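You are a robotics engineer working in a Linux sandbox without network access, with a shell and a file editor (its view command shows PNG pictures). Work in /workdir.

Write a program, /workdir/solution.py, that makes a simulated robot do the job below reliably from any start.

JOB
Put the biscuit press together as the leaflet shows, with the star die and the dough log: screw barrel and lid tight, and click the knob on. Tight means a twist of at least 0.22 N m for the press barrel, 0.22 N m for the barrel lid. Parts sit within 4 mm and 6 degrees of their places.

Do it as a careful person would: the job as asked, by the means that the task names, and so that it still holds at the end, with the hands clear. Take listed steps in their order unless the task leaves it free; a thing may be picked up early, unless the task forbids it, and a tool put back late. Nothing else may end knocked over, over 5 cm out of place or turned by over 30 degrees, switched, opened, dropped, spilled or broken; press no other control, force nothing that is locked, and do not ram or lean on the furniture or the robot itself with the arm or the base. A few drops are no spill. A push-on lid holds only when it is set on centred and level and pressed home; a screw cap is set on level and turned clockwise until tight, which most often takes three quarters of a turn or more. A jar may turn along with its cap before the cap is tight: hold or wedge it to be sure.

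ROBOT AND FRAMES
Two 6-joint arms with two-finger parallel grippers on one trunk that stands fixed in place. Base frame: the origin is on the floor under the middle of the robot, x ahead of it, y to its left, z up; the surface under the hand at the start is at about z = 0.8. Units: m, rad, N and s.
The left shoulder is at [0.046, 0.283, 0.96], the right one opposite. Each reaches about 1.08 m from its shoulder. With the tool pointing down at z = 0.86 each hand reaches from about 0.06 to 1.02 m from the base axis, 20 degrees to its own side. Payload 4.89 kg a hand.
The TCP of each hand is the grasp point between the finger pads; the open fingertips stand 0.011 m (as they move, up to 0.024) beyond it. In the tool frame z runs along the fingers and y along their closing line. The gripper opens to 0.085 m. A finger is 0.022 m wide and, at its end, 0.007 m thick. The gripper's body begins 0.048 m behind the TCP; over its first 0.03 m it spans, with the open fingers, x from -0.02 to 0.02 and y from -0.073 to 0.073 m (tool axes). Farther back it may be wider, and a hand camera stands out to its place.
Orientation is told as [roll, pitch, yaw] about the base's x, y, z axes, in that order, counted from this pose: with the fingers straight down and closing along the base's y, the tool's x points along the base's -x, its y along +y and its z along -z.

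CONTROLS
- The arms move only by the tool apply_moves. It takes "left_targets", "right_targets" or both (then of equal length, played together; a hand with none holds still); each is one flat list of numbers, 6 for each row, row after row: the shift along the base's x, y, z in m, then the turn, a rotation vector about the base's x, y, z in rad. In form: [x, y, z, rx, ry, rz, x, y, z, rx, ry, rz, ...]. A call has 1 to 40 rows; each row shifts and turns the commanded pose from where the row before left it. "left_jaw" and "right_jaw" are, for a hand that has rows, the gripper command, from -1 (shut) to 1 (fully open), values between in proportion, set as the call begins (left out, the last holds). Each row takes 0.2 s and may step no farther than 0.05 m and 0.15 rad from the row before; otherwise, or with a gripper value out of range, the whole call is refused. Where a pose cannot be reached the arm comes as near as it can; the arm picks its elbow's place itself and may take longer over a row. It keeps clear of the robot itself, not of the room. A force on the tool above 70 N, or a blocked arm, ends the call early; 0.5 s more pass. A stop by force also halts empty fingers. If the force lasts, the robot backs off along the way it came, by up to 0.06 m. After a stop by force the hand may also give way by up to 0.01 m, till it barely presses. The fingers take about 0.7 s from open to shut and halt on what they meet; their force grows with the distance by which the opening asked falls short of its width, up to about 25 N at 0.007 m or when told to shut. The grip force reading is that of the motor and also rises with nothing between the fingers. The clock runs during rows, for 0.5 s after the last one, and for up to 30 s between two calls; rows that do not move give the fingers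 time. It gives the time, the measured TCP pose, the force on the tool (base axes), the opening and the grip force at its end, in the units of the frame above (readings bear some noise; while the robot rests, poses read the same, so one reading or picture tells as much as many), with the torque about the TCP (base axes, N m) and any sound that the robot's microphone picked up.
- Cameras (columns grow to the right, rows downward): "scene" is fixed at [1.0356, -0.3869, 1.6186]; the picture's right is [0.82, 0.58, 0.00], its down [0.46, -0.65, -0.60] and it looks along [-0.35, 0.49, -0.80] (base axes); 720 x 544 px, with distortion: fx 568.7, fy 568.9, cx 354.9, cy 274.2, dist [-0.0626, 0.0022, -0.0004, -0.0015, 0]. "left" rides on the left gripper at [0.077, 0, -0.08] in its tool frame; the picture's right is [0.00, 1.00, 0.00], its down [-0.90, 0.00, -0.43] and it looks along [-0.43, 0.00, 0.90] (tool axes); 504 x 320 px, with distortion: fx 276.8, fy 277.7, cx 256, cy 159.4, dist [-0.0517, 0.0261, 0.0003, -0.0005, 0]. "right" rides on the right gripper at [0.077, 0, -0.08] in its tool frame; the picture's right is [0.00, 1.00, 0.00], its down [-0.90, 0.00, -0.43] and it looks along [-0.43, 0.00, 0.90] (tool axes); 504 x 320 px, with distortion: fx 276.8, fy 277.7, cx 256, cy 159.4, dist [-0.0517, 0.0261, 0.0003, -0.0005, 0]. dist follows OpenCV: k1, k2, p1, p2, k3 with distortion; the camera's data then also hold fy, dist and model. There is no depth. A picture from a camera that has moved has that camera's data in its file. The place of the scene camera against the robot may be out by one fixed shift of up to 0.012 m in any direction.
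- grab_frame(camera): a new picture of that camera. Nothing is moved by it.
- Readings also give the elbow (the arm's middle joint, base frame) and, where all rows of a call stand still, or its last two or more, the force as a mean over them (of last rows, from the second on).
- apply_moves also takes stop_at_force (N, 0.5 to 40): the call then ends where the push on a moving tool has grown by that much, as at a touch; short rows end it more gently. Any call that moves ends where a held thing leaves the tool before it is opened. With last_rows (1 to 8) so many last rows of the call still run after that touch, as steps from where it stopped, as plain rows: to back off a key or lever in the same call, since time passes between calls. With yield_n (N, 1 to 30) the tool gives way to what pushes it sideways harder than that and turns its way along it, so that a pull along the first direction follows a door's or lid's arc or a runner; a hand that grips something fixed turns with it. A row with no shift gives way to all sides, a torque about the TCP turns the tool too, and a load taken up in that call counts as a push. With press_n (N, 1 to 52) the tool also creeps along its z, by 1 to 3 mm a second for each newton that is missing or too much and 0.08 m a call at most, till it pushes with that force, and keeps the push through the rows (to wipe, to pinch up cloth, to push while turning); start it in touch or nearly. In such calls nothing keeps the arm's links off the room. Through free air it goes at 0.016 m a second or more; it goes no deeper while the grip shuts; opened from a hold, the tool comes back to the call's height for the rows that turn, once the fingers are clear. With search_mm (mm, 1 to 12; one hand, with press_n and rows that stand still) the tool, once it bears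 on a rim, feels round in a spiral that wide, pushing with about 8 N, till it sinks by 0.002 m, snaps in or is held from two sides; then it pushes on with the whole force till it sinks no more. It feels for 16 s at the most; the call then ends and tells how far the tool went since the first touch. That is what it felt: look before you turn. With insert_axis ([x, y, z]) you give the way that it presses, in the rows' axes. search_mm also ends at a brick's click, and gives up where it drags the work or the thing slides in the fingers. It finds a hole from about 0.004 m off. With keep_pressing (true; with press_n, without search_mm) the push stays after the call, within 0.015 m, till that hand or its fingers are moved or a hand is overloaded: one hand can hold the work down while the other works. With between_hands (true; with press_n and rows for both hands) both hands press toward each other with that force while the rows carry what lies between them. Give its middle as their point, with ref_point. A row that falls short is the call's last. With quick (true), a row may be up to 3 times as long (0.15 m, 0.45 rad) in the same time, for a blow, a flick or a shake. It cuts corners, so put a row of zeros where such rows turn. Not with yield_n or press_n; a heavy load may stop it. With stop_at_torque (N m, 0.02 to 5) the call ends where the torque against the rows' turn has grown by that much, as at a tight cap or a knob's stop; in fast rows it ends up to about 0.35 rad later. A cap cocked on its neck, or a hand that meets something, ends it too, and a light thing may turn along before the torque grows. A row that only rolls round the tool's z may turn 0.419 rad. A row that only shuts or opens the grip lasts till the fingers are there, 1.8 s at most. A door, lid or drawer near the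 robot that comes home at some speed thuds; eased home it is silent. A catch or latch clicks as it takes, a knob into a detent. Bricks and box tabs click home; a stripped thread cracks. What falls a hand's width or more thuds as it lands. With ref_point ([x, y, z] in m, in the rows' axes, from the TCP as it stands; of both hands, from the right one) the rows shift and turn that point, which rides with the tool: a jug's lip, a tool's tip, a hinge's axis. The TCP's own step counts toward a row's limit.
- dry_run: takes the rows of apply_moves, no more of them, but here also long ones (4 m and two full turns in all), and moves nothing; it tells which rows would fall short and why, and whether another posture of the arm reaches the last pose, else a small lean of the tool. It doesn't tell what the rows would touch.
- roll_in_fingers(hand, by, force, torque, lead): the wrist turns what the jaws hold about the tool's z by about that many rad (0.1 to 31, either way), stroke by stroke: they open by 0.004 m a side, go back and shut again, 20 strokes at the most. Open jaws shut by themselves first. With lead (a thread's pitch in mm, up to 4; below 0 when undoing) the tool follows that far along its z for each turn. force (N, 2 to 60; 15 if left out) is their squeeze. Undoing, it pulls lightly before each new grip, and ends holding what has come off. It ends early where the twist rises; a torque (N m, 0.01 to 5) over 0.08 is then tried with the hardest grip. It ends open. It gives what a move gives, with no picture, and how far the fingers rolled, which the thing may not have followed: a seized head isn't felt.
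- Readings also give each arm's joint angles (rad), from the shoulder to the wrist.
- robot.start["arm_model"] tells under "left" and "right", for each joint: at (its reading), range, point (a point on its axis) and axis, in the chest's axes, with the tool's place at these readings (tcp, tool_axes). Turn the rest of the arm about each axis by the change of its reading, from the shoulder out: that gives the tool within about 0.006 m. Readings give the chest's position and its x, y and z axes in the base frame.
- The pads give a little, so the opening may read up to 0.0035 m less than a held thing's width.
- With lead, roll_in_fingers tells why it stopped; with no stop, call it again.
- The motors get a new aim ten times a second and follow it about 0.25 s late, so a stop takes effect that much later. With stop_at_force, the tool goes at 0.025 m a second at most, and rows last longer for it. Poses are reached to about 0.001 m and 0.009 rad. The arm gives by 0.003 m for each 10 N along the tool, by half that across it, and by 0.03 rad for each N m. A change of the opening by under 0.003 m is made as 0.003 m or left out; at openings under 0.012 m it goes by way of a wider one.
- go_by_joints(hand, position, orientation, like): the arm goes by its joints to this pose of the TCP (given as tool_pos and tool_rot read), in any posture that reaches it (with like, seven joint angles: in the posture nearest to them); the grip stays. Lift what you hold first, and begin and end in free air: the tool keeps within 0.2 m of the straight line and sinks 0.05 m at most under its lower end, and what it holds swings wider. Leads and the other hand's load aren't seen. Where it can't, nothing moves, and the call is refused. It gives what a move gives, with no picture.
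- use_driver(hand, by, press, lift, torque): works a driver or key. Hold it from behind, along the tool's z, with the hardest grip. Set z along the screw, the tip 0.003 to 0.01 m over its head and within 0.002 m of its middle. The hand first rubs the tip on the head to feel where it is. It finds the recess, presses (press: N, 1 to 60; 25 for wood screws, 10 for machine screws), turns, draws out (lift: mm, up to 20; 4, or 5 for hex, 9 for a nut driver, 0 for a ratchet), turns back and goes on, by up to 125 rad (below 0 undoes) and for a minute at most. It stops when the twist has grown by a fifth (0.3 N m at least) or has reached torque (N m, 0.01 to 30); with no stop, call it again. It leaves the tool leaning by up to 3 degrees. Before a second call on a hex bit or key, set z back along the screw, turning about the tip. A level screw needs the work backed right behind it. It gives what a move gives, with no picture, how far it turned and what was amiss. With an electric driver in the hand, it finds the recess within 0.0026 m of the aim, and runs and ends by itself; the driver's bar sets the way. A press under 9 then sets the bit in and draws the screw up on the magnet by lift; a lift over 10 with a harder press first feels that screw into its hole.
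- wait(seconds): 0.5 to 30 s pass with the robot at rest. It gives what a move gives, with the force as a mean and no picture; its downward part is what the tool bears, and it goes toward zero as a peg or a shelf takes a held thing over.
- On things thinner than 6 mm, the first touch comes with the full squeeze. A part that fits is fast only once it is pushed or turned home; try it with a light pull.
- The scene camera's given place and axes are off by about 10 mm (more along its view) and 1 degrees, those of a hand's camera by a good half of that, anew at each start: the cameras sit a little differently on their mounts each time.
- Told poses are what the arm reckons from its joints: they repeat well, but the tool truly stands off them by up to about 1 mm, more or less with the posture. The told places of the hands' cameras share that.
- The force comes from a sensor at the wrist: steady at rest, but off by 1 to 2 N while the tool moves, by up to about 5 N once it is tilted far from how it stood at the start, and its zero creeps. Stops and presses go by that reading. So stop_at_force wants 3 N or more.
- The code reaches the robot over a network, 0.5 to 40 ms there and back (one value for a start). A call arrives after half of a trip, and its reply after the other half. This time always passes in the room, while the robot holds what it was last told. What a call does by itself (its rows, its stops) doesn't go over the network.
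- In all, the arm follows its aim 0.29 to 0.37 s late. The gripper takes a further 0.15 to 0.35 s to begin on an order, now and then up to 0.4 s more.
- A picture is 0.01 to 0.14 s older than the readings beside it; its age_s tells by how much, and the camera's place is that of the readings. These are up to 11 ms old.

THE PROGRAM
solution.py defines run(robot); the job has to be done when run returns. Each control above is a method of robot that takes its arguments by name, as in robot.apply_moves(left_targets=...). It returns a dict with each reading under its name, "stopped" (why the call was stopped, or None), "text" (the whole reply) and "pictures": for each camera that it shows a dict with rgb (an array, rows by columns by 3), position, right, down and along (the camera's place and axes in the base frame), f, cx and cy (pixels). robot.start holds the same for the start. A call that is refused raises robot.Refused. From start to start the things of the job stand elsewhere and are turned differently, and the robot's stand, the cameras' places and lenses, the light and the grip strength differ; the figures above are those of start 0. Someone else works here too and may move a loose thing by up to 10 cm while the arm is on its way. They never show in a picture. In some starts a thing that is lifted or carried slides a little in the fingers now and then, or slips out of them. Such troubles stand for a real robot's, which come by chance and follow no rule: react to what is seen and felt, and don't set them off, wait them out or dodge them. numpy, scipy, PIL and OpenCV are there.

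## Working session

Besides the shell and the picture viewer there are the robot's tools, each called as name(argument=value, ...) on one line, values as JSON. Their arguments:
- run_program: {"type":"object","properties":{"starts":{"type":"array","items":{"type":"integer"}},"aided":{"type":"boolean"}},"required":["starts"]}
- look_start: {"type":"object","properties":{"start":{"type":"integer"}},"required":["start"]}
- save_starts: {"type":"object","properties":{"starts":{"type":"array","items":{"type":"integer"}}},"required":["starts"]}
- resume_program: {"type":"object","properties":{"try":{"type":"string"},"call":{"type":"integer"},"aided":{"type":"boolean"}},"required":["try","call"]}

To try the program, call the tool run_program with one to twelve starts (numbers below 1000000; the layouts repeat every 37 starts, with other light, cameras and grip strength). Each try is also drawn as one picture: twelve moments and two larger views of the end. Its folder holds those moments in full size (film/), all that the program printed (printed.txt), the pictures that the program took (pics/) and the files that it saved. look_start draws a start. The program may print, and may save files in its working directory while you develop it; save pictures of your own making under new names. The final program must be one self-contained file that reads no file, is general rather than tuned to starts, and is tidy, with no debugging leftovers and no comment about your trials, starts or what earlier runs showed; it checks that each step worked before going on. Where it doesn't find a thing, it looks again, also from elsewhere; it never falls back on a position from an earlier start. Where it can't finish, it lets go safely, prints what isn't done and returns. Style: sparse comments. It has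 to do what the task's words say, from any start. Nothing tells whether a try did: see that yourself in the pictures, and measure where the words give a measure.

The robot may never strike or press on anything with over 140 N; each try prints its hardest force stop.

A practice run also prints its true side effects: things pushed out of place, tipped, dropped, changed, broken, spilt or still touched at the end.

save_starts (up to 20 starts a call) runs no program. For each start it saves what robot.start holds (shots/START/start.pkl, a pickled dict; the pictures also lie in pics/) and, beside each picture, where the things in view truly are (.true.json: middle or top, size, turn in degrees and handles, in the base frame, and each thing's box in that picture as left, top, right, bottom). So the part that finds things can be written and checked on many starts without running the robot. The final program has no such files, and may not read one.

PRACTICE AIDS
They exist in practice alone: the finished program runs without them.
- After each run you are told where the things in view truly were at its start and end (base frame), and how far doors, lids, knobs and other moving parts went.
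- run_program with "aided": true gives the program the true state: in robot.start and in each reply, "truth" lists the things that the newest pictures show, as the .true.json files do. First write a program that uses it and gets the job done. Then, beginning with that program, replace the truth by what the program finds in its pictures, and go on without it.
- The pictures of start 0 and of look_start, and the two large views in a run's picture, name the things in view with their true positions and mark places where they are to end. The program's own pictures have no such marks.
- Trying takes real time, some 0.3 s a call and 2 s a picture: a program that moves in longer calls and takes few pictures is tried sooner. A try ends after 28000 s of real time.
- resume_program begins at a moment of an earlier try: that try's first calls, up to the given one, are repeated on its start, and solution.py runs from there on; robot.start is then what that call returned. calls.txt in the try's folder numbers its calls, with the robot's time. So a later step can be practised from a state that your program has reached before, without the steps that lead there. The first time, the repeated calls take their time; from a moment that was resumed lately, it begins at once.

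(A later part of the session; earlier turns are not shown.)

```bash
cd /workdir; cat src/50_motion.py src/60_grasp.py
```

```text
# ---------------------------------------------------------------- moving

SIDE_LIMIT = 0.78
NEAR_EDGE = 0.25
FAR = 0.04
TALLEST_THING = 0.27


class Room:
    """The robot's latest readings and all that is known to stand on the table."""

    def __init__(self, robot):
        self.robot, self.reading = robot, robot.start
        self.arms = [Arm(self, "left", -1), Arm(self, "right", 1)]
        self.mounts = {name: np.eye(4) for name in ("left", "right", "scene")}
        self.gains, self.things, self.clutter = {}, {}, None
        self.assembled, self.mistaken = [], []
        self.unknown_below = TABLE + TALLEST_THING

    def call(self, control, **arguments):
        self.reading = getattr(self.robot, control)(**arguments)
        return self.reading

    def clearance(self, spheres, ignore=(), snug=()):
        """Least distance of each set of spheres from everything, up to FAR. Fingertips may come nearer to what is snug."""
        centres, radii = spheres[..., :3], spheres[..., 3]
        allowance = (radii < 2.5 * MM) * 0.008
        height = centres[..., 2] - self.unknown_below + allowance * ("board" in snug)
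        free = np.minimum(height, FAR + radii if self.clutter is None else self.clutter.distance(centres))
        free = np.minimum(np.maximum(free, NEAR_EDGE - centres[..., 0]), SIDE_LIMIT - np.abs(centres[..., 1]))
        for thing in self.things.values():
            if thing.name not in ignore:
                corners = carry(thing.pose, thing.shape.corners)
                near = np.maximum(corners.min(0) - centres, centres - corners.max(0)).max(-1) < radii + FAR
                free[near] = np.minimum(free[near], thing.distance(centres[near]) + allowance[near] * (thing.name in snug))
        return np.minimum((free - radii).min(-1), FAR)

    def in_sight(self, lines):
        leaflet = self.things.get("leaflet")
        return leaflet is None or leaflet.distance(lines[..., :3]).min(-1) > 0.025


class Arm:
    def __init__(self, room, name, sign):
        self.room, self.name = room, name
        self.linkage = Linkage(room.reading["arm_model"][name], np.array(room.reading["chest position"]), sign)
        self.load = None

    def read(self, key):
        return np.array(self.room.reading[f"{self.name}_{key}"])

    @property
    def pose(self):
        return frame(Rotation.from_euler("xyz", self.read("tool_rot")).as_matrix() @ TOOL_DOWN, self.read("tool_pos"))

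    @property
    def joints(self):
        return np.delete(self.read("joint angles"), 2)

    @property
    def gap(self):
        return float(self.read("finger_gap"))

    @property
    def other(self):
        return self.room.arms[self is self.room.arms[0]]

    def hand(self, pose, gap=None, load=None):
        spheres = hand_spheres(self.gap if gap is None else gap)
        if load is not None:
            corners = carry(load.pose, load.shape.corners[::3])
            spheres = np.r_[spheres, np.c_[corners, np.zeros(len(corners))]]
        return carry_spheres(pose, spheres)

    def bulk(self, q):
        return np.concatenate([carry_spheres(self.linkage.pose(q), HAND_BULK), self.linkage.spheres(q)], -2)

    def clearance(self, q, gap=None, load=None, ignore=(), snug=()):
        """Least distance from the table's things and from the robot itself, for each set of joint angles."""
        bulk = self.bulk(q)
        hand, links = bulk[..., :len(HAND_BULK), :], bulk[..., len(HAND_BULK):, :]
        spheres = np.concatenate([self.hand(self.linkage.pose(q), gap, load), links], -2)
        return np.min([self.room.clearance(spheres, ignore, snug), self.other.distance(spheres, bulk),
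                       apart(hand, links[..., :OWN_FAR_LINKS, :]) - 0.01], 0)

    def distance(self, spheres, bulk):
        """How far the other arm is from this one; hand against hand is reckoned finely where they come close."""
        mine = self.bulk(self.joints)
        free = apart(bulk, mine) - 0.02
        close = free < FAR
        links = mine[len(HAND_BULK):]
        free[close] = np.minimum(apart(spheres[close], self.hand(self.pose)), apart(bulk[close], links) - 0.02)
        return free

    def passable(self, a, b, gap):
        path = np.linspace(a, b, 2 + int(np.abs(b - a) @ (0.9, 0.9, 0.6, 0.3, 0.3, 0.1) / 0.012))
        free = self.clearance(path, gap, self.load)
        return free.min() >= min(0.018, free[0] - 2 * MM, free[-1] - 2 * MM)

    def route(self, goal, gap):
        """Joint angles at the corners of a free way to the goal pose, or None."""
        ends = []
        for pose in self.pose, goal:
            inward = unit((self.linkage.base - pose[:3, 3]) * (1, 1, 0))
            poses = [shifted(pose, Z * up + inward * back) for up, back in
                     ((0, 0), (0.05, 0), (0.1, 0.01), (0.17, 0.04), (0.25, 0.08), (0.12, 0.08), (0.33, 0.15))]
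            ends.append(self.linkage.solve(np.array(poses)))
        ends[0][0] = self.joints
        if np.isnan(ends[1][0]).any():
            return None
        known = {}

        def free(a, b):
            key = (a.tobytes(), b.tobytes())
            if key not in known:
                known[key] = not np.isnan(a + b).any() and (np.array_equal(a, b) or self.passable(a, b, gap))
            return known[key]

        for i, j in sorted(product(range(len(ends[0])), repeat=2), key=sum):
            corners = [ends[0][0], ends[0][i], ends[1][j], ends[1][0]]
            if free(*corners[:2]) and free(*corners[2:]) and free(*corners[1:3]):
                return corners
        return None

    def travel(self, goal, gap=None):
        """Goes to the pose around everything known; tells whether there was a way."""
        corners = self.route(goal, max(gap or 0, self.gap))
        if corners is None:
            return False
        poses = []
        for a, b in zip(corners, corners[1:]):
            if not np.array_equal(a, b):
                fine = self.linkage.pose(np.linspace(a, b, 60))
                steps = np.array([difference(p, n) for p, n in zip(fine, fine[1:])])
                count = np.maximum(np.linalg.norm(steps[:, :3], axis=1) / 0.04, np.linalg.norm(steps[:, 3:], axis=1) / 0.125).max() * 59
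                poses += [*self.linkage.pose(np.linspace(a, b, 2 + int(count))[1:]), fine[-1]]
        poses.append(goal)
        for first in range(0, len(poses), 40):
            reply = self.follow(poses[first:first + 40], gap)
            if reply["stopped"]:
                raise Trouble(f"the {self.name} arm was stopped on its way: {reply['stopped']}")
        return True

    def follow(self, poses, gap=None, **options):
        rows = [difference(a, b) for a, b in zip([self.pose, *poses], poses)]
        if gap is not None:
            options[f"{self.name}_jaw"] = float(np.clip(2 * gap / OPEN - 1, -1, 1))
        return self.room.call("apply_moves", **{f"{self.name}_targets": np.ravel(rows).tolist()}, **options)

    def slide(self, goal, step=0.02, gap=None, **options):
        """A straight move."""
        start = self.pose
        way = difference(start, goal)
        count = min(39, 1 + int(max(np.linalg.norm(way[:3]) / step, np.linalg.norm(way[3:]) / 0.12)))
        return self.follow([nudged(start, way * (i + 1) / count) for i in range(count)] + [goal], gap, **options)

    def set_jaws(self, gap):
        return self.follow([self.pose] * 2, gap)

    def rise(self, height):
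        if self.pose[2, 3] < height:
            self.slide(shifted(self.pose, Z * (height - self.pose[2, 3])), 0.03)

    def park(self):
        home = frame(TOOL_DOWN, (0.36, -0.46 * self.linkage.sign, TABLE + 0.44))
        if np.linalg.norm(difference(self.pose, home)) > 0.02 and not self.travel(home):
            raise Trouble(f"the {self.name} arm finds no way to its resting place")

    def look(self):
        view = View(self.room, self.name)
        if self.load:
            self.check_load(view)
            view.open = view.past([self.carried])
        return view

    @property
    def carried(self):
        return Thing(self.load.name, self.pose @ self.load.pose)

    def check_load(self, view):
        """Measures how the held thing lies in the fingers now."""
        name, others, axes = self.load.name, self.room.things.values(), self.pose[:3, :3]
        stayed = fit(self.carried, [view], FINE, HELD, others, axes)
        slid = [fit(Thing(name, shifted(self.carried.pose, -Z * sunk)), [view], reaches + FINE, SLID, others, axes)
                for sunk, reaches in ((0, ROUGH[3:]), (0.004, ()), (0.008, ROUGH[2:]))]
        for thing in stayed, *slid:
            thing.score = agreement(thing, [view], others) * (1.15 if thing is stayed else 1)
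        best = max(stayed, *slid, key=lambda thing: thing.score)
        if name != "log" and abs(self.gap - GRIPS[name].width) > 0.005 or name == "log" and best.score < FOUND:
            self.load = None
            raise Trouble(f"the {name} is not in the fingers")
        self.load = Thing(name, inv(self.pose) @ best.pose, best.score)

    def look_around(self, point, distance, count, seen=()):
        """Views of the point from sides as different as the arm can manage."""
        grid = np.array(list(product(np.radians(range(0, 360, 20)), np.radians((50, 65, 80)),
                                     np.radians((-90, -45, 0, 45, 90)), (1, 1.2, 1.5))))
        azimuth, elevation, roll, scale = grid.T
        outward = heading(azimuth) * np.cos(elevation)[:, None] + Z * np.sin(elevation)[:, None]
        right = heading(azimuth - np.pi / 2)
        axes = np.stack([right, np.cross(-outward, right), -outward], -1) @ spin(Z * roll[:, None])
        eyes = point + outward * (distance * scale)[:, None]
        poses = frame(axes, eyes) @ inv(CAMERA_MOUNT)
        q = self.linkage.solve(poses)
        tilt = angle(poses[:, :3, 2], -Z)
        usable = np.flatnonzero(~np.isnan(q[:, 0]) & (tilt < 0.8))
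        sight = np.moveaxis(beads(point + outward[usable] * 0.07, eyes[usable], 0, 14), 0, 1)
        usable = usable[(self.clearance(q[usable], load=self.load) > 0.015) & self.room.in_sight(sight)]
        cost = 1.5 * (scale - 1) + 0.5 * tilt + 0.6 * np.abs(elevation - 1.05)
        views, sides = [], [unit(view.eye - point) for view in seen]
        while len(views) < count and len(usable):
            novelty = np.min([np.minimum(angle(outward[usable], side), 0.8) for side in sides], 0) if sides else 0
            best = usable[np.argmin(cost[usable] - 2 * novelty + 0.06 * np.abs(q[usable] - self.joints).sum(1))]
            usable = usable[usable != best]
            if self.travel(poses[best]):
                views.append(self.look())
                sides.append(outward[best])
        return views


# ---------------------------------------------------------------- choosing grasps

@dataclass
class Grip:
    """Where a part may be pinched across its axis. Heights along the axis and depths in the fingers are in mm."""
    width: float
    band: tuple
    heights: tuple
    depths: tuple
    shifts: tuple = (0,)
    squeeze: float = 0.0


GRIPS = {
    "die": Grip(0.046, (0, 12), (6,), (-1, 1, 2.8), (-6, -3, 0, 3, 6)),
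    "barrel": Grip(0.049, (27, 88), (50, 62, 74), (8, 16)),
    "log": Grip(0.039, (2, 48), (25, 33, 41), (6, 11), squeeze=0.0345),
    "piston": Grip(0.010, (12, 74), (24, 34, 46, 60), (2, 6, 12), (-4, 0, 4)),
    "lid": Grip(0.058, (0, 16), (8,), (0, 2.5, 5), (-6, -3, 0, 3, 6)),
    "collar": Grip(0.0235, (0, 16), (8,), (0, 2.5, 5), (-6, -3, 0, 3, 6)),
    "knob": Grip(0.038, (16, 24.7), (20,), (2, 5, 8), (-4, 0, 4)),
}
SPINS = frame(spin(np.radians(np.arange(0, 360, 15))[:, None] * Z))


@dataclass
class Plan:
    cost: float = np.inf
    arm: Arm = None
    tool: np.ndarray = None
    opening: float = 0.0
    goal: np.ndarray = None


@cache
def holds(name):
    """Poses that the part may have in the hand, and what each costs."""
    grip, poses, costs = GRIPS[name], [], []
    tip, spheres = tip_reach(grip.width), hand_spheres(grip.width + 0.008)
    band = np.arange(*grip.band, 0.5)[:, None] * Z * MM
    for lean, height, depth, shift in product(np.radians(range(-170, 181, 10)), grip.heights, grip.depths, grip.shifts):
        rot = spin(Y * lean) @ TOOL_DOWN
        pose = frame(rot, (shift * MM, 0, tip - depth * MM) - rot[:, 2] * height * MM)
        x, _, z = carry(pose, band).T
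        contact = np.sum((np.abs(x) < 0.01) & (z < tip - MM) & (z > tip - 0.035)) / 2
        if contact >= 3.5 and (Thing(name, pose).distance(spheres[:, :3]) - spheres[:, 3]).min() > 0.003:
            poses.append(pose)
            costs.append(5 / contact + 0.03 * abs(shift))
    return np.array(poses), np.array(costs)


def tool_poses(poses, hold):
    """All the ways round in which the hand may hold a part that has one of these poses."""
    axes = np.reshape(poses, (-1, 4, 4))[:, :3, 2]
    level = unit(np.cross(Z, axes + X * 1e-6))
    parts = frame(np.stack([np.cross(level, axes), level, axes], -1), np.reshape(poses, (-1, 4, 4))[:, :3, 3])
    return (parts[:, None] @ SPINS).reshape(-1, 4, 4) @ inv(hold)


def awkwardness(tools, limit):
    tilt, slant = angle(tools[..., :3, 2], -Z), np.abs(tools[..., 2, 1])
    return np.where((tilt < limit) & (slant < 0.55), 2 * (tilt / limit) ** 2 + 3 * slant, np.inf)


def upward(tools):
    """The steepest way up that doesn't move the fingers along their closing line."""
    return unit(Z - tools[..., 2, 1, None] * tools[..., :3, 1])


def best_pose(arm, tools, limit, lift, gaps, ignore, snug):
    """The cheapest of these tool poses that can be come down to from a lift above, and its cost."""
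    costs = awkwardness(tools, limit)
    tools, costs = tools[costs < np.inf], costs[costs < np.inf]
    q = np.array([arm.linkage.solve(shifted(tools, upward(tools) * lift * share)) for share in (0, 0.3, 0.65, 1, 1.2)])
    costs += 0.04 * np.abs(q[0, :, 5]) + 0.3 * np.maximum(0.7 - q[4, :, 2], 0) + np.maximum(0.5 - q[0, :, 4], 0)
    costs[~(np.abs(np.diff(q, axis=0)).max((0, 2)) < 0.5)] = np.inf
    best, order = (np.inf, None), np.argsort(costs)
    for first in range(0, len(order), 24):
        batch = order[first:first + 24]
        batch = batch[costs[batch] < best[0]]
        free = np.full(len(batch), FAR)
        for level, gap in [(0, gaps[0]), (0, gaps[1]), (1, gaps[1]), (2, gaps[1]), (3, gaps[1])]:
            if len(batch):
                free = np.minimum(free, arm.clearance(q[level, batch], gap, None, ignore, snug))
                free[arm.clearance(q[level, batch], gap, None, ignore) < 0.8 * MM] = 0
                batch, free = batch[free > 0.0025], free[free > 0.0025]
        if len(batch):
            totals = costs[batch] + 0.012 / free
            best = min(best, (totals.min(), tools[batch[np.argmin(totals)]]), key=lambda pair: pair[0])
    return best


def hover_height(thing, tool):
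    fingertips = carry(tool, np.array([(x, 0, tip_reach(0)) for x in (-0.011, 0.011)]))
    return max(carry(thing.pose, thing.shape.corners)[:, 2].max() - fingertips[:, 2].min(), 0.015) + 0.022


def set_down_pose(arm, name, hold, goals, limit, lift):
    width = GRIPS[name].width
    return best_pose(arm, tool_poses(goals, hold), limit, lift, (width, width + 0.012), [name],
                     ["board", "stand", *arm.room.assembled])


def plan_move(room, thing, goals, limit, lift):
    """The best way for one hand to pick the thing up and give it one of the goal poses, tilted by limit at most."""
    ends = [thing.pose]
    if thing.name in TWO_ENDED and thing.axis[2] < 0.4:
        ends.append(along(-thing.axis, thing.foot + thing.axis * thing.shape.height))
    poses, costs = holds(thing.name)
    picks = [tool_poses(ends, hold) for hold in poses]
    least = np.array([awkwardness(tool_poses(goals[:1], hold), limit).min() for hold in poses])
    bounds = costs + least + [awkwardness(tools, 1.15).min() for tools in picks]
    best, width = Plan(), GRIPS[thing.name].width
    for index in np.argsort(bounds):
        for arm, play in product(room.arms, (0.016, 0.008)):
            extra = 0.008 / play
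            if bounds[index] + extra + 0.6 >= best.cost:
                continue
            lift_off = hover_height(thing, picks[index][np.argmin(awkwardness(picks[index], 1.15))])
            pick, tool = best_pose(arm, picks[index], 1.15, lift_off, (width, width + play), [thing.name], ["board"])
            if costs[index] + pick + least[index] + extra + 0.3 < best.cost:
                place, goal = set_down_pose(arm, thing.name, poses[index], goals, limit, lift)
                if costs[index] + pick + place + extra < best.cost:
                    best = Plan(costs[index] + pick + place + extra, arm, tool, width + play, goal @ poses[index])
    return best


def free_spots(room, name, margin, count=5):
    """Level places with room round them, near the press."""
    board, press = room.things["board"], room.things["stand"].foot
    points = GRID[::3, ::3].reshape(-1, 3)
    points = points[(np.linalg.norm(points - press, axis=1) < 0.32) & (points[:, 0] < board.foot[0] + 0.2)]
    inset = -np.max(np.abs(carry(inv(board.pose), points)[:, :2]) - board.shape.high[:2], 1)
    points[inset > 0, 2] = BOARD_TOP
    room_round = np.min([room.clutter.distance(points + Z * 0.02)]
                        + [np.minimum(thing.distance(points + Z * 0.01), thing.distance(points + Z * 0.05))
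                           for thing in room.things.values() if thing.name not in (name, "board")], 0)
    reach = np.min([np.linalg.norm((points - arm.linkage.base)[:, :2], axis=1) for arm in room.arms], 0)
    value = np.minimum(room_round, 0.085) - 0.5 * np.maximum(reach - 0.78, 0) - 0.04 * (inset < 0)
    value[(np.abs(inset) < margin + 0.008) | (room_round < margin + 0.012)] = -np.inf
    spots = []
    while len(spots) < count and value.max() > -np.inf:
        spots.append(points[np.argmax(value)])
        value[np.linalg.norm(points - spots[-1], axis=1) < 0.06] = -np.inf
    return spots


def upright_goals(room, name):
    return np.array([frame(pos=spot) for spot in free_spots(room, name, SHAPES[name].radius)])


def lying_goals(room, name):
    """Poses on its side with the top end toward either arm, from which the part can be stood up."""
    shape, goals = SHAPES[name], []
    tilt = np.radians({"barrel": 97, "piston": 104, "knob": 64}.get(name, 90))
    for spot, side in product(free_spots(room, name, shape.reach), (-1, 1)):
        pose = along(heading(side * 1.9) * np.sin(tilt) + Z * np.cos(tilt), (0, 0, 0))
        corners = carry(pose, shape.corners)
        goals.append(shifted(pose, spot - np.r_[corners.mean(0)[:2], corners[:, 2].min()]))
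    return np.array(goals)
```

```bash
cd /workdir; cat src/70_job.py; cat dev/build.py dev/load.py dev/data.py dev/collect.py
```

```text
# ---------------------------------------------------------------- the job

@dataclass
class Step:
    """How a part goes on. Heights are those of its foot above the stand's, in mm."""
    guides: tuple      # what shows the way, the nearest first
    clear: float       # above this it is free of the press
    entry: float       # here it meets its seat, bore or rod
    release: float     # here it is let go
    sure: float        # below this it has surely gone in
    final: float
    touch: bool = True
    screwed: bool = False


STEPS = {
    "die": Step(("stand",), 75, 75, 72.5, 73.7, 72),
    "barrel": Step(("stand",), 84, 75, 68, 71.5, 62, screwed=True),
    "log": Step(("barrel",), 150, 150, 122, 135, 84, touch=False),
    "piston": Step(("barrel",), 150, 150, 135.5, 140, 134, touch=False),
    "lid": Step(("piston", "barrel"), 209, 198, 145, 147.7, 139, screwed=True),
    "collar": Step(("piston", "lid"), 209, 209, 156, 170, 156),
    "knob": Step(("piston", "lid", "collar"), 209, 209, 199.5, 203, 198, touch=False),
}
HOVER = 0.014
FEELERS = [np.zeros(3), *(MM * heading(np.arange(6) * np.pi / 3)), *(2 * MM * heading(np.arange(10) * np.pi / 5))]
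SIGHTED = np.array([0.003, 0.003, 0.001, 1e-4, 1e-4, 0.02])
TWIST = 0.32


def on_press(room, height):
    return frame(pos=room.things["stand"].foot + Z * height * MM)


def set_stand(room, stand):
    room.things["stand"] = stand
    for name in room.assembled:
        room.things[name] = Thing(name, on_press(room, STEPS[name].final))


def look_over(room, offset, distance, count):
    board = room.things.get("board")
    centre = board.middle if board else np.array([0.7, 0, TABLE])
    views = []
    for arm in room.arms:
        views += arm.look_around(centre + np.multiply(offset, (1, -arm.linkage.sign, 1)), distance, count)
        arm.park()
    return views


def find_bearings(room):
    """From high up: finds the board and the leaflet, and calibrates the cameras on the board."""
    views = [View(room, "scene")]
    for offset in (-0.03, 0.1, 0), (0.05, 0.25, 0), (-0.1, 0.0, 0):
        board = find_board(views)
        room.things = {"board": board} if board else {}
        views += look_over(room, offset, 0.43, 2)
        board = find_board(views) or board
        if board:
            room.things = {"board": board}
            calibrate(room, [board], views, ROUGH + FINE)
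            room.things["leaflet"] = find_leaflet(room, views)
            if min(agreement(board, views), room.things["leaflet"].score) > 0.3:
                return views
    raise Trouble("the board and the leaflet are not to be seen")


def survey(room):
    """Forgets where everything is and finds it anew."""
    room.unknown_below, room.clutter = TABLE + TALLEST_THING, None
    for arm in room.arms:
        arm.park()
    views = find_bearings(room)
    stand = search(room, "stand", views)
    if stand.score > 0.7 * FOUND:
        set_stand(room, stand)
    if "stand" in room.things or not room.assembled:
        room.unknown_below = TABLE + Clutter.LEVELS[-1]
    held = [arm.load.name for arm in room.arms if arm.load]
    wanted = [name for name in ("stand", *LOOSE_THINGS) if name not in room.assembled + held]
    for offset in (0.02, 0.15, 0), (0.12, 0.27, 0), (-0.08, 0.05, 0):
        views += look_over(room, offset, 0.3, 3)
        calibrate(room, [room.things["board"]], views, FINE)
        for name in wanted:
            thing = search(room, name, views)
            if thing.score > FOUND:
                room.things[name] = thing
                if name == "stand":
                    calibrate(room, [room.things["board"], thing], views, FINE[1:])
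                    set_stand(room, thing)
        wanted = [name for name in wanted if name not in room.things and name in ("stand", *STEPS)]
        if not wanted:
            break
    if "stand" not in room.things:
        raise Trouble("the stand is not to be seen")
    flat = [thing for thing in room.things.values() if thing.axis[2] > 0.9999 and thing.name not in ("leaflet", *room.assembled)]
    calibrate(room, flat, views, FINE[1:])
    set_stand(room, room.things["stand"])
    room.unknown_below, room.clutter = TABLE, Clutter()
    room.clutter.carve(views, room.things.values())


def nearer_arm(room, point):
    arm = min(room.arms, key=lambda each: np.linalg.norm(each.linkage.base - point))
    arm.other.park()
    return arm


def locate(room, name):
    """A close look at a loose part, which follows it if it has been moved."""
    for _ in range(3):
        before = room.things.get(name)
        if before is None:
            break
        arm = nearer_arm(room, before.middle)
        views = arm.look_around(before.middle, 0.17, 3)
        thing = identify(room, name, before.middle, views, before.pose)
        if thing.score > 1.3 * FOUND and np.linalg.norm(thing.middle - before.middle) < 0.03:
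            room.things[name] = thing
            room.clutter.carve(views, room.things.values())
            return thing
        room.mistaken.append(before)
        thing = search(room, name, arm.look_around(before.middle, 0.28, 3))
        if thing.score < FOUND:
            break
        room.things[name] = thing
    raise Trouble(f"the {name} is not to be seen")


def sight(arm, hover, target, gap=None):
    """Two views of the target with the hand turned as it will work: from straight above, and from the hover pose."""
    aside = (target - carry(hover, CAMERA_AT[None])[0]) * (1, 1, 0)
    aside *= min(1, 0.075 / np.linalg.norm(aside))
    views = []
    for offset in aside + Z * 0.005, aside / 2 + Z * 0.01, Z * 0.03 - aside / 2:
        q = arm.linkage.solve(shifted(hover, offset))[None]
        if not np.isnan(q).any() and arm.clearance(q, gap, arm.load)[0] > 0.008 and arm.travel(shifted(hover, offset), gap):
            views.append(arm.look())
            break
    if not arm.travel(hover, gap):
        raise Trouble(f"the {arm.name} arm finds no way")
    return views + [arm.look()]


def approach(arm, goal, steps=3):
    """Comes down to a pose in stages, each of which takes out what the last one missed."""
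    for left in range(steps - 1, -1, -1):
        if arm.slide(shifted(goal, upward(goal) * 1.5 * MM * left), 0.01, stop_at_force=6)["stopped"]:
            return False
    return True


def pick(room, thing, plan):
    arm, name, others = plan.arm, thing.name, room.things.values()
    arm.other.park()
    lift = upward(plan.tool) * hover_height(thing, plan.tool)
    before = thing.middle
    views = sight(arm, shifted(plan.tool, lift), before, plan.opening)
    slack = SIGHTED if abs(thing.axis[2]) > 0.9999 else np.array([0.002] * 3 + [0.02] * 3)
    fit(thing, views, FINE, slack, others)
    if agreement(thing, views[-1:], others) < 0.4 * thing.score:
        raise Moved(f"the {name} is no longer where it was")
    tool = shifted(plan.tool, thing.middle - before)
    arm.slide(shifted(tool, lift * 0.7))
    if not approach(arm, tool, 2):
        raise Trouble(f"the fingers met something beside the {name}")
    views.append(arm.look())
    fit(thing, views, FINE, slack, others)
    if agreement(thing, views[-1:], others) < 0.3 * thing.score:
        arm.slide(shifted(tool, lift))
        raise Moved(f"the {name} is not between the fingers")
    hold = inv(arm.pose) @ thing.pose
    arm.set_jaws(GRIPS[name].squeeze)
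    if abs(arm.gap - (GRIPS[name].squeeze or GRIPS[name].width)) > 0.004:
        arm.set_jaws(plan.opening)
        raise Trouble(f"the fingers missed the {name}")
    hold = frame(turn_between(hold[:3, 2], hold[:3, 2] * (1, 0, 1)) @ hold[:3, :3], hold[:3, 3] * (1, 0, 1))
    arm.load = Thing(name, hold)
    del room.things[name]
    arm.slide(shifted(tool, lift), 0.01)
    arm.look()
    if name in TWO_ENDED and arm.load.axis @ (inv(plan.goal_tool) @ plan.goal)[:3, 2] < 0:
        arm.load.pose = along(-arm.load.axis, arm.load.foot + arm.load.axis * thing.shape.height)


def aim(arm, foot, axis=Z):
    """The tool pose, turned as little as may be, that gives the held part this foot and axis."""
    rot = turn_between(arm.carried.axis, axis) @ arm.pose[:3, :3]
    return frame(rot, foot - rot @ arm.load.foot)


def let_go(room, arm, lift):
    thing = room.things[arm.load.name] = arm.carried
    arm.load = None
    arm.set_jaws(GRIPS[thing.name].width + 0.012)
    arm.slide(shifted(arm.pose, upward(arm.pose) * lift), 0.015)
    return thing


def set_down(room, arm, goals):
    """Puts the held part on a free spot."""
    name = arm.load.name
    _, tool = set_down_pose(arm, name, arm.load.pose, goals, 1.45, 0.04)
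    if tool is None or not arm.travel(shifted(tool, Z * 0.025)):
        raise Trouble(f"there is no place to put the {name} down")
    goal = tool @ arm.load.pose
    arm.look()
    tool = aim(arm, goal[:3, 3], goal[:3, 2])
    arm.slide(shifted(tool, Z * 0.008))
    arm.slide(shifted(tool, -Z * 0.005), 0.001, stop_at_force=3)
    let_go(room, arm, hover_height(arm.carried, arm.pose))


def fetch(room, name):
    """Gets the part into a hand that can put it on the press, standing it up or moving it first if need be."""
    step = STEPS[name]
    for _ in range(6):
        thing = locate(room, name)
        for arm in room.arms:
            arm.park()
        goal = on_press(room, step.release)[None]
        plan = plan_move(room, thing, goal, 0.62, (step.clear - step.release) * MM + HOVER)
        spots = None
        for goals in upright_goals, lying_goals:
            if plan.cost > 9 and spots is None:
                poses = goals(room, name)
                detour = plan_move(room, thing, poses, 1.42, 0.04) if len(poses) else Plan()
                if detour.cost < plan.cost - 1:
                    plan, spots = detour, poses
        if plan.arm is None:
            raise Trouble(f"neither hand can get at the {name}")
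        try:
            pick(room, thing, plan)
        except Moved:
            continue
        if spots is None:
            return plan.arm
        set_down(room, plan.arm, spots)
    raise Trouble(f"the {name} can't be taken the right way up")


def insert(room, arm):
    """Lowers the held part into its place, feeling round for it if it catches."""
    name, step = arm.load.name, STEPS[arm.load.name]
    lift = (step.clear - step.release) * MM + HOVER
    _, tool = set_down_pose(arm, name, arm.load.pose, on_press(room, step.release)[None], 0.9, lift)
    if tool is None:
        raise Trouble(f"the {name} sits badly in the fingers")
    views = sight(arm, shifted(tool, Z * lift), on_press(room, step.entry)[:3, 3])
    guides = [Thing(guide, room.things[guide].pose) for guide in step.guides]
    blockers = [thing for thing in room.things.values() if thing.name not in step.guides] + guides
    fit(guides[0], views, FINE + FINE, SIGHTED, blockers, riders=guides[1:])
    base = guides[-1].foot - room.things[guides[-1].name].foot + room.things["stand"].foot
    if max(agreement(guide, views, blockers) for guide in guides) < 0.6 * FOUND:
        raise Trouble("the press is no longer where it was")
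    mouth = base
    if guides[0].name == "piston":
        fit(guides[0], views, FINE[1:], np.array([0.001, 0.001, 1e-4, 0.005, 0.005, 1e-4]), blockers)
        mouth = np.r_[(guides[0].foot + guides[0].axis * guides[0].shape.height)[:2], base[2]]
    for feeler in FEELERS:
        def at(height, over=mouth):
            return aim(arm, over + feeler + Z * height * MM)

        if approach(arm, at(step.entry + 2)) and not arm.slide(at(step.entry - 4), 0.0007, stop_at_force=3)["stopped"]:
            if step.entry - step.release > 10:
                approach(arm, at(step.release + 7, base), 2)
            arm.slide(at(step.release - 3 * step.touch, base), 0.001, stop_at_force=3)
        if (arm.carried.foot - base)[2] < step.sure * MM:
            arm.look()
            if (arm.carried.foot - base)[2] < step.sure * MM:
                let_go(room, arm, lift)
                return
        arm.slide(shifted(arm.pose, Z * 0.007), 0.004)
        arm.look()
    arm.slide(shifted(tool, Z * lift))
    raise Trouble(f"the {name} won't go in")
"""build.py [extra.py ...]: concatenates src/*.py (+ dev tails) into solution.py"""
import sys,glob
src=''.join(open(f).read() for f in sorted(glob.glob('/workdir/src/*.py')))
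for f in sys.argv[1:]: src+='\n\n'+open(f).read()
open('/workdir/solution.py','w').write(src)
print(len(src.split('\n')),'lines')
"""from load import * : the program's names, for offline work"""
import glob as _g
for _f in sorted(_g.glob('/workdir/src/*.py')): exec(compile(open(_f).read(),_f,'exec'))
from load import *
import pickle,glob,time
NAMES={'biscuit press stand':'stand','star die':'die','flower die':'flower die','ribbon die':'ribbon die','press barrel':'barrel','chilled dough log':'log','press piston':'piston','barrel lid':'lid','stop collar':'collar','press knob':'knob','small blue board':'board','press leaflet':'leaflet'}
SETS={int(f.split('start')[1].split('/')[0]):f for f in sorted(glob.glob('/workdir/runs/01[34]*/data.pkl'))}
class Fake:
    def grab_frame(s,camera): return {'pictures':{camera:s.pic}}
def dataset(s):
    d=pickle.load(open(SETS[s] if isinstance(s,int) else s,'rb')); rb=Fake(); rb.start=d['start']; room=Room(rb); views=[]
    for p in d['views']:
        rb.pic=p; room.reading=p['read']; v=View(room,p['cam']); v.tag=p['tag']; views.append(v)
    truth={NAMES[k]:t for k,t in d['truth'].items() if k in NAMES}
    return room,views,truth
def true_thing(n,t):
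    c=np.array(t['centre']); z=0.8 if t['foot_top_z'][0]<0.806 else 0.812; yaw=np.radians(t['yaw'])
    if n=='board': yaw-=np.pi/2
    if n=='leaflet': yaw-=np.pi/2; c=c+heading(yaw)*0.09
    return Thing(n,frame(spin(Z*yaw),[c[0],c[1],z]))
def overlay(v,things,k=2,crop=None,gain=.75,matches=False):
    im=np.uint8(255*(np.clip(v.rgb,0,255)/255)**gain)[...,::-1]; x0=y0=0
    if crop is not None:
        c,h=crop; u=v.project(c[None])[0]; x0=int(np.clip(u[0]-h,0,im.shape[1]-2*h)); y0=int(np.clip(u[1]-h,0,im.shape[0]-2*h)); im=im[y0:y0+2*h,x0:x0+2*h]
    im=cv2.resize(im,None,fx=k,fy=k,interpolation=cv2.INTER_CUBIC)
    for t in things:
        e=v.edges(t,things)
        if not e: continue
        for p,oo in zip(e.pixels,e.outline):
            cv2.circle(im,np.int32(np.round(((p-(x0,y0)+.5)*k-.5)*8)),8 if k>2 else 4,(0,255,0) if oo else (255,0,255),-1,cv2.LINE_AA,3)
    return im
def sheet(ims,cols,name='a'):
    h=max(i.shape[0] for i in ims); w=max(i.shape[1] for i in ims); M=np.zeros((h*((len(ims)+cols-1)//cols),w*cols,3),np.uint8)
    for i,m in enumerate(ims): M[h*(i//cols):h*(i//cols)+m.shape[0],w*(i%cols):w*(i%cols)+m.shape[1]]=m
    cv2.imwrite(f'/workdir/view/{name}.jpg',M,[cv2.IMWRITE_JPEG_QUALITY,88])
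import pickle, sys, time
class Heights:
    def __init__(s,truth):
        s.b=[]
        for t in truth:
            if 'leaflet' in t['name'] or 'board' in t['name']: continue
            top=t.get('top_z') or (t.get('foot_top_z') or [0,0])[1]
            if not top: continue
            h=np.array(t.get('size',[.06,.06,.06])); r=h.max()/2 if t.get('tilt',0)>3 else h[:2].max()/2
            s.b.append((np.array([*t['centre'][:2],0.8]),np.array([r,r,top-0.8])))
    def distance(s,p):
        d=p[...,2]-0.86
        for c,h in s.b: d=np.minimum(d,np.linalg.norm(np.maximum(np.abs(p-c)-h,0),axis=-1))
        return d
def run(robot):
    sys.stdout=open('log.txt','w',buffering=1)
    truth={}; grab=robot.grab_frame
    def note(r):
        for t in r.get('truth') or []: truth[t['name'] if 'dough b' not in t['name'] else str(t['centre'][:2])]=t
        return r
    class Rb:
        start=robot.start
        def __getattr__(s,k): return getattr(robot,k)
        def grab_frame(s,**k): return note(grab(**k))
    note(robot.start)
    room=Room(Rb()); out=[]
    def keep(tag,views):
        for v in views: out.append(dict(v.raw,tag=tag))
        print(tag,len(views),room.reading['time'],round(time.process_time(),1))
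    for arm in room.arms:
        arm.slide(shifted(arm.pose,Z*max(0,1.16-arm.pose[2,3])),0.04); arm.park()
    keep('scene',[View(room,'scene')])
    c=np.array(truth['star die']['centre'])*0+[truth['biscuit press stand']['centre'][0]+.03,truth['biscuit press stand']['centre'][1],.812]
    if 'small blue board' in truth: c[:2]=truth['small blue board']['centre'][:2]
    for arm in room.arms:
        keep('high',arm.look_around(c-Y*arm.linkage.sign*0.1-X*.03,0.43,2)); arm.park()
    t=truth['press leaflet']
    room.things['leaflet']=Thing('leaflet',frame(spin(Z*np.radians(t['yaw']-90)),[t['centre'][0]+.09,t['centre'][1],.8]))
    room.unknown_below=0.93
    if 'small blue board' in truth: c[:2]=truth['small blue board']['centre'][:2]
    for arm in room.arms:
        keep('mid',arm.look_around(c-Y*arm.linkage.sign*0.15+X*.02,0.3,3))
        room.unknown_below=0.8; room.clutter=Heights(truth.values())
        keep('stand',arm.look_around(np.array(truth['biscuit press stand']['centre'])+Z*.025,0.17,2))
        for n in ('star die','press barrel','chilled dough log','press piston','barrel lid','stop collar','press knob'):
            p=np.array(truth[n]['centre'])
            if (p[1]>0)==(arm.name=='left'): keep(n,arm.look_around(p,0.17,3))
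        arm.park(); room.unknown_below=0.93
    pickle.dump(dict(views=out,truth=truth,start={k:v for k,v in robot.start.items() if k!='pictures'}),open('data.pkl','wb'))
```

```bash
cd /workdir; ls runs; ls runs/012*; cat dev/lib.py; cat runs/012*/*.py 2>/dev/null | head -120; tail -30 runs/012*/calls.txt | cut -c1-220
```

```text
002_start1
004_start0
005_start0
006_start0
007_start0
008_start0
009_start0
010_start0
011_start0
012_start0
013_start2
014_start13
014_start14
014_start16
014_start20
014_start21
014_start22
014_start24
014_start3
014_start31
014_start34
014_start8
calls.txt
film
film.png
log.txt
pics
printed.txt
solution.py
v001_right.pkl
v002_right.pkl
v003_right.pkl
v004_scene.pkl
v005_right.pkl
v006_right.pkl
v007_right.pkl
import numpy as np, time, pickle
from scipy.spatial.transform import Rotation as Rot
R0=np.diag([-1.,1,-1])
def tip(g):
    y=0.037-(0.0854-g)/2
    return 0.011+np.sqrt(0.0575**2-y*y)-0.044
def jaw(g): return float(np.clip(g/0.085*2-1,-1,1))
class Bot:
    def __init__(s,robot):
        import sys; sys.stdout=open('log.txt','w',buffering=1); s.robot=robot; s.r=robot.start; s.truth={}; s.upd(robot.start); s.n=0
    def upd(s,r):
        for t in r.get('truth') or []: s.truth[t['name']]=t
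        if 'left_tool_pos' in r: s.r=r
        return r
    def pose(s,h):
        r=s.r; return np.array(r[h+'_tool_pos']), Rot.from_euler('xyz',r[h+'_tool_rot']).as_matrix()@R0
    def show(s,h,tag=''):
        r=s.r
        extra=[l for l in r['text'].split('\n') if not l.startswith(('left_','right_','chest','time','left joints','right joints'))]
        print(tag,'t',r['time'],h,r[h+'_tool_pos'],r[h+'_tool_rot'],'F',r.get(h+'_mean force',r[h+'_ft_force']),'T',r[h+'_wrist_torque'],'gap',r[h+'_finger_gap'],r[h+'_gripper_force'],extra)
    def rows(s,h,rows,tag='',g=None,**k):
        if g is not None: k[h+'_jaw']=jaw(g)
        s.upd(s.robot.apply_moves(**{h+'_targets':[float(x) for x in np.ravel(rows)]},**k)); s.show(h,tag); return s.r
    def go(s,h,p,rpy=(0,0,0),step=.04,still=1,R=None,**k):
        p0,Ra=s.pose(h); Rb=Rot.from_euler('xyz',rpy).as_matrix()@R0 if R is None else R
        rv=Rot.from_matrix(Rb@Ra.T).as_rotvec(); d=np.array(p)-p0
        n=int(max(np.linalg.norm(d)/step,np.linalg.norm(rv)/.13))+1
        return s.rows(h,[np.r_[d,rv]/n]*n+[np.zeros(6)]*still,tag='go %s'%np.round(p,4),**k)
    def grip(s,h,g): return s.rows(h,[np.zeros(6)]*2,tag='grip',g=g)
    def pic(s,h,name=None):
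        r=s.upd(s.robot.grab_frame(camera=h)); p=dict(r['pictures'][h]); p['cam']=h; p['read']={k:v for k,v in s.r.items() if k not in('pictures','truth')}; p['truth']=dict(s.truth)
        s.n+=1; pickle.dump(p,open('v%03d_%s.pkl'%(s.n,name or h),'wb')); return p
    def say(s,*names):
        for n in names:
            for k,t in s.truth.items():
                if n in k: print('   TRUE',k,t['centre'],t.get('yaw'),t.get('tilt'),t.get('foot_top_z'),{a:b for a,b in t.items() if a not in('name','centre','yaw','tilt','foot_top_z','size','box')})
import sys; sys.path.insert(0,'/workdir/dev')
from lib import *
def run(robot):
    b=Bot(robot); Z=np.zeros(6)
    b.upd(robot.wait(seconds=.5))
    S=np.array([.66,.02,0]); up=lambda z:S+[0,0,z]
    Y=[0,0,-np.pi/2]
    th=np.radians(82)
    Rv=Rot.from_euler('z',np.pi/2+.1).as_matrix()@Rot.from_euler('y',-th).as_matrix()@R0
    z=Rv[:,2]
    h='right'; c=up(.9965)-z*(tip(.01)-.008)
    b.go(h,c-z*.06+[0,0,.02],R=Rv,g=.04,step=.01); print(b.r['right_joint angles']); b.pic(h)
    b.go(h,c-z*.03,R=Rv); b.go(h,c,R=Rv,step=.01); b.go(h,c,R=Rv); print(b.r['right_joint angles']); b.pic(h); b.grip(h,0); b.pic(h); b.pic('scene'); b.say('piston','collar')
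    h='left'
    b.go(h,up(1.0),Y,step=.003,stop_at_force=3); b.pic('right'); b.say('knob','piston')
    for f in range(18):
        r=b.rows(h,[[0,0,-.001,0,0,0],Z,Z,Z]); k,p=b.truth['press knob'],b.truth['press piston']; print(k['foot_top_z'],p['foot_top_z'],r['right_tool_pos'],r['right_ft_force'])
        if 'heard' in r['text'] or p['foot_top_z'][0]<.938: break
    b.pic('right'); b.grip(h,.056); b.go(h,up(1.12),Y); b.grip('right',.04); b.go('right',c-z*.06,R=Rv); b.pic('right'); b.say('knob','piston')
83 290.5 s grab_frame
84 291.6 s wait
85 294.3 s apply_moves
86 294.3 s grab_frame
87 295.4 s apply_moves
88 297.0 s apply_moves
89 298.1 s apply_moves
90 298.1 s grab_frame
91 299.8 s apply_moves
92 299.9 s grab_frame
93 299.9 s grab_frame
94 303.0 s apply_moves
95 303.0 s grab_frame
96 304.5 s apply_moves
97 306.0 s apply_moves
98 307.6 s apply_moves
99 309.1 s apply_moves
100 310.6 s apply_moves
101 312.1 s apply_moves
102 313.6 s apply_moves
103 315.1 s apply_moves
104 316.7 s apply_moves
105 318.2 s apply_moves
106 319.7 s apply_moves
107 319.7 s grab_frame
108 322.2 s apply_moves
109 323.5 s apply_moves
110 325.3 s apply_moves
111 326.6 s apply_moves
112 326.6 s grab_frame
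```

```bash
cd /workdir; cut -c1-260 runs/012*/log.txt | head -50
```

```text
go [ 0.6676 -0.0554  1.0271] t 294.3 right [0.6676, -0.0559, 1.0271] [-0.039, -1.431, 1.709] F [1.6, -5.5, -1.8] T [0.21, 0.03, 0.08] gap 0.04 0.0 []
[-0.014, 0.534, 0.0, 1.581, 1.44, 0.18, -2.258]
go [ 0.6646 -0.0258  1.003 ] t 295.4 right [0.6649, -0.0255, 1.0029] [0.043, -1.435, 1.628] F [1.3, -5.7, -2.1] T [0.24, 0.0, 0.04] gap 0.04 0.1 []
go [0.6616 0.0037 0.9988] t 297.0 right [0.6614, 0.0035, 0.9987] [-0.03, -1.429, 1.702] F [1.5, -5.5, -2.5] T [0.3, 0.01, 0.06] gap 0.04 0.1 []
go [0.6616 0.0037 0.9988] t 298.1 right [0.6615, 0.0035, 0.9987] [0.035, -1.431, 1.637] F [1.3, -5.8, -2.4] T [0.3, 0.0, 0.04] gap 0.04 0.1 []
[0.08, 0.618, 0.0, 1.677, 2.149, 0.14, -1.714]
grip t 299.8 right [0.6615, 0.0035, 0.9987] [0.023, -1.431, 1.648] F [1.37, -5.76, -2.35] T [0.28, -0.01, 0.05] gap 0.01 24.9 []
   TRUE press piston [0.66, 0.019, 0.984] 164.0 0 [0.946, 1.021] {}
   TRUE stop collar [0.66, 0.02, 0.976] -3.0 0 [0.968, 0.984] {}
go [0.66 0.02 1.  ] t 303.0 left [0.66, 0.0194, 1.0451] [0.0, -0.002, -1.571] F [-0.1, -1.3, 0.5] T [0.13, -0.01, -0.02] gap 0.038 24.9 ["stopped in row 13 (left hand): the force on the tool changed by as much as was asked; the commanded pose now lies on the r
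   TRUE press knob [0.66, 0.02, 1.025] 51.0 0 [1.01, 1.039] {}
   TRUE press piston [0.66, 0.019, 0.983] 164.0 0 [0.946, 1.021] {}
 t 304.5 left [0.66, 0.0194, 1.045] [0.0, -0.002, -1.571] F [-0.08, -1.44, 2.11] T [0.11, 0.01, -0.02] gap 0.038 25.3 []
[1.01, 1.039] [0.946, 1.021] [0.6615, 0.0035, 0.9983] [1.6, -5.6, -2.3]
 t 306.0 left [0.66, 0.0194, 1.0446] [0.001, -0.002, -1.571] F [-0.22, -1.35, 3.79] T [0.16, 0.02, -0.01] gap 0.038 25.1 []
[1.01, 1.039] [0.945, 1.02] [0.6612, 0.0034, 0.9979] [1.8, -5.6, -2.2]
 t 307.6 left [0.6602, 0.0193, 1.0445] [0.001, -0.002, -1.571] F [-0.33, -1.22, 4.63] T [0.15, -0.02, -0.01] gap 0.038 25.3 []
[1.01, 1.039] [0.945, 1.02] [0.6612, 0.0034, 0.9978] [1.8, -5.8, -2.3]
 t 309.1 left [0.6603, 0.0192, 1.0442] [0.001, -0.002, -1.571] F [-0.46, -1.14, 6.07] T [0.18, 0.02, -0.01] gap 0.038 24.8 []
[1.009, 1.038] [0.945, 1.02] [0.6613, 0.0034, 0.9976] [2.0, -5.9, -2.3]
 t 310.6 left [0.6601, 0.0192, 1.0442] [0.001, -0.002, -1.571] F [-0.71, -1.08, 7.75] T [0.13, 0.03, -0.03] gap 0.038 24.6 []
[1.009, 1.038] [0.945, 1.02] [0.6616, 0.0034, 0.9973] [2.4, -5.6, -4.1]
 t 312.1 left [0.6602, 0.0191, 1.0441] [0.001, -0.002, -1.571] F [-0.89, -1.03, 8.52] T [0.15, 0.0, -0.02] gap 0.038 24.9 []
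[1.009, 1.038] [0.945, 1.02] [0.6617, 0.0034, 0.9973] [2.3, -5.8, -4.6]
 t 313.6 left [0.66, 0.0194, 1.044] [0.003, -0.003, -1.571] F [-0.34, -2.18, 10.12] T [0.12, 0.02, -0.02] gap 0.038 24.7 []
[1.009, 1.038] [0.944, 1.02] [0.6616, 0.0035, 0.9972] [2.2, -5.0, -4.7]
 t 315.1 left [0.6601, 0.0192, 1.044] [0.003, -0.002, -1.571] F [-1.34, -0.99, 12.24] T [0.15, 0.09, -0.02] gap 0.038 24.7 []
[1.009, 1.038] [0.944, 1.02] [0.6616, 0.0034, 0.9972] [2.6, -5.4, -5.2]
 t 316.7 left [0.66, 0.0194, 1.0439] [0.005, -0.003, -1.571] F [-0.69, -2.23, 13.87] T [0.11, 0.04, -0.02] gap 0.038 24.1 []
[1.008, 1.038] [0.944, 1.02] [0.6616, 0.0035, 0.9971] [2.3, -5.0, -5.3]
 t 318.2 left [0.6601, 0.0191, 1.0438] [0.005, -0.002, -1.571] F [-1.89, -0.73, 15.99] T [0.2, 0.06, -0.03] gap 0.038 25.1 []
[1.008, 1.038] [0.944, 1.02] [0.6616, 0.0034, 0.9971] [2.7, -5.6, -6.0]
 t 319.7 left [0.6598, 0.0192, 1.0428] [0.003, -0.003, -1.571] F [-1.48, -1.85, 17.12] T [0.14, 0.09, -0.01] gap 0.038 24.8 ['heard: snap']
[1.008, 1.037] [0.944, 1.02] [0.6616, 0.0035, 0.9971] [2.8, -4.5, -5.7]
grip t 322.2 left [0.6599, 0.0191, 1.0445] [0.003, -0.003, -1.571] F [0.0, -1.07, -0.03] T [0.11, 0.01, -0.01] gap 0.056 0.1 []
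go [0.66 0.02 1.12] t 323.5 left [0.6601, 0.0207, 1.1101] [-0.002, 0.004, -1.571] F [-0.6, -1.2, -0.1] T [0.15, -0.07, -0.02] gap 0.056 0.0 []
grip t 325.3 right [0.6615, 0.0035, 0.9988] [0.026, -1.431, 1.646] F [1.3, -5.46, -2.2] T [0.25, 0.03, 0.06] gap 0.0396 0.1 []
go [ 0.6676 -0.0554  1.0071] t 326.6 right [0.6671, -0.0551, 1.0073] [0.029, -1.433, 1.64] F [1.1, -5.4, -1.6] T [0.17, 0.01, 0.02] gap 0.0396 0.1 []
   TRUE press knob [0.66, 0.019, 1.024] 53.0 0 [1.009, 1.038] {}
   TRUE press piston [0.66, 0.019, 0.983] 166.0 0 [0.946, 1.021] {}
```

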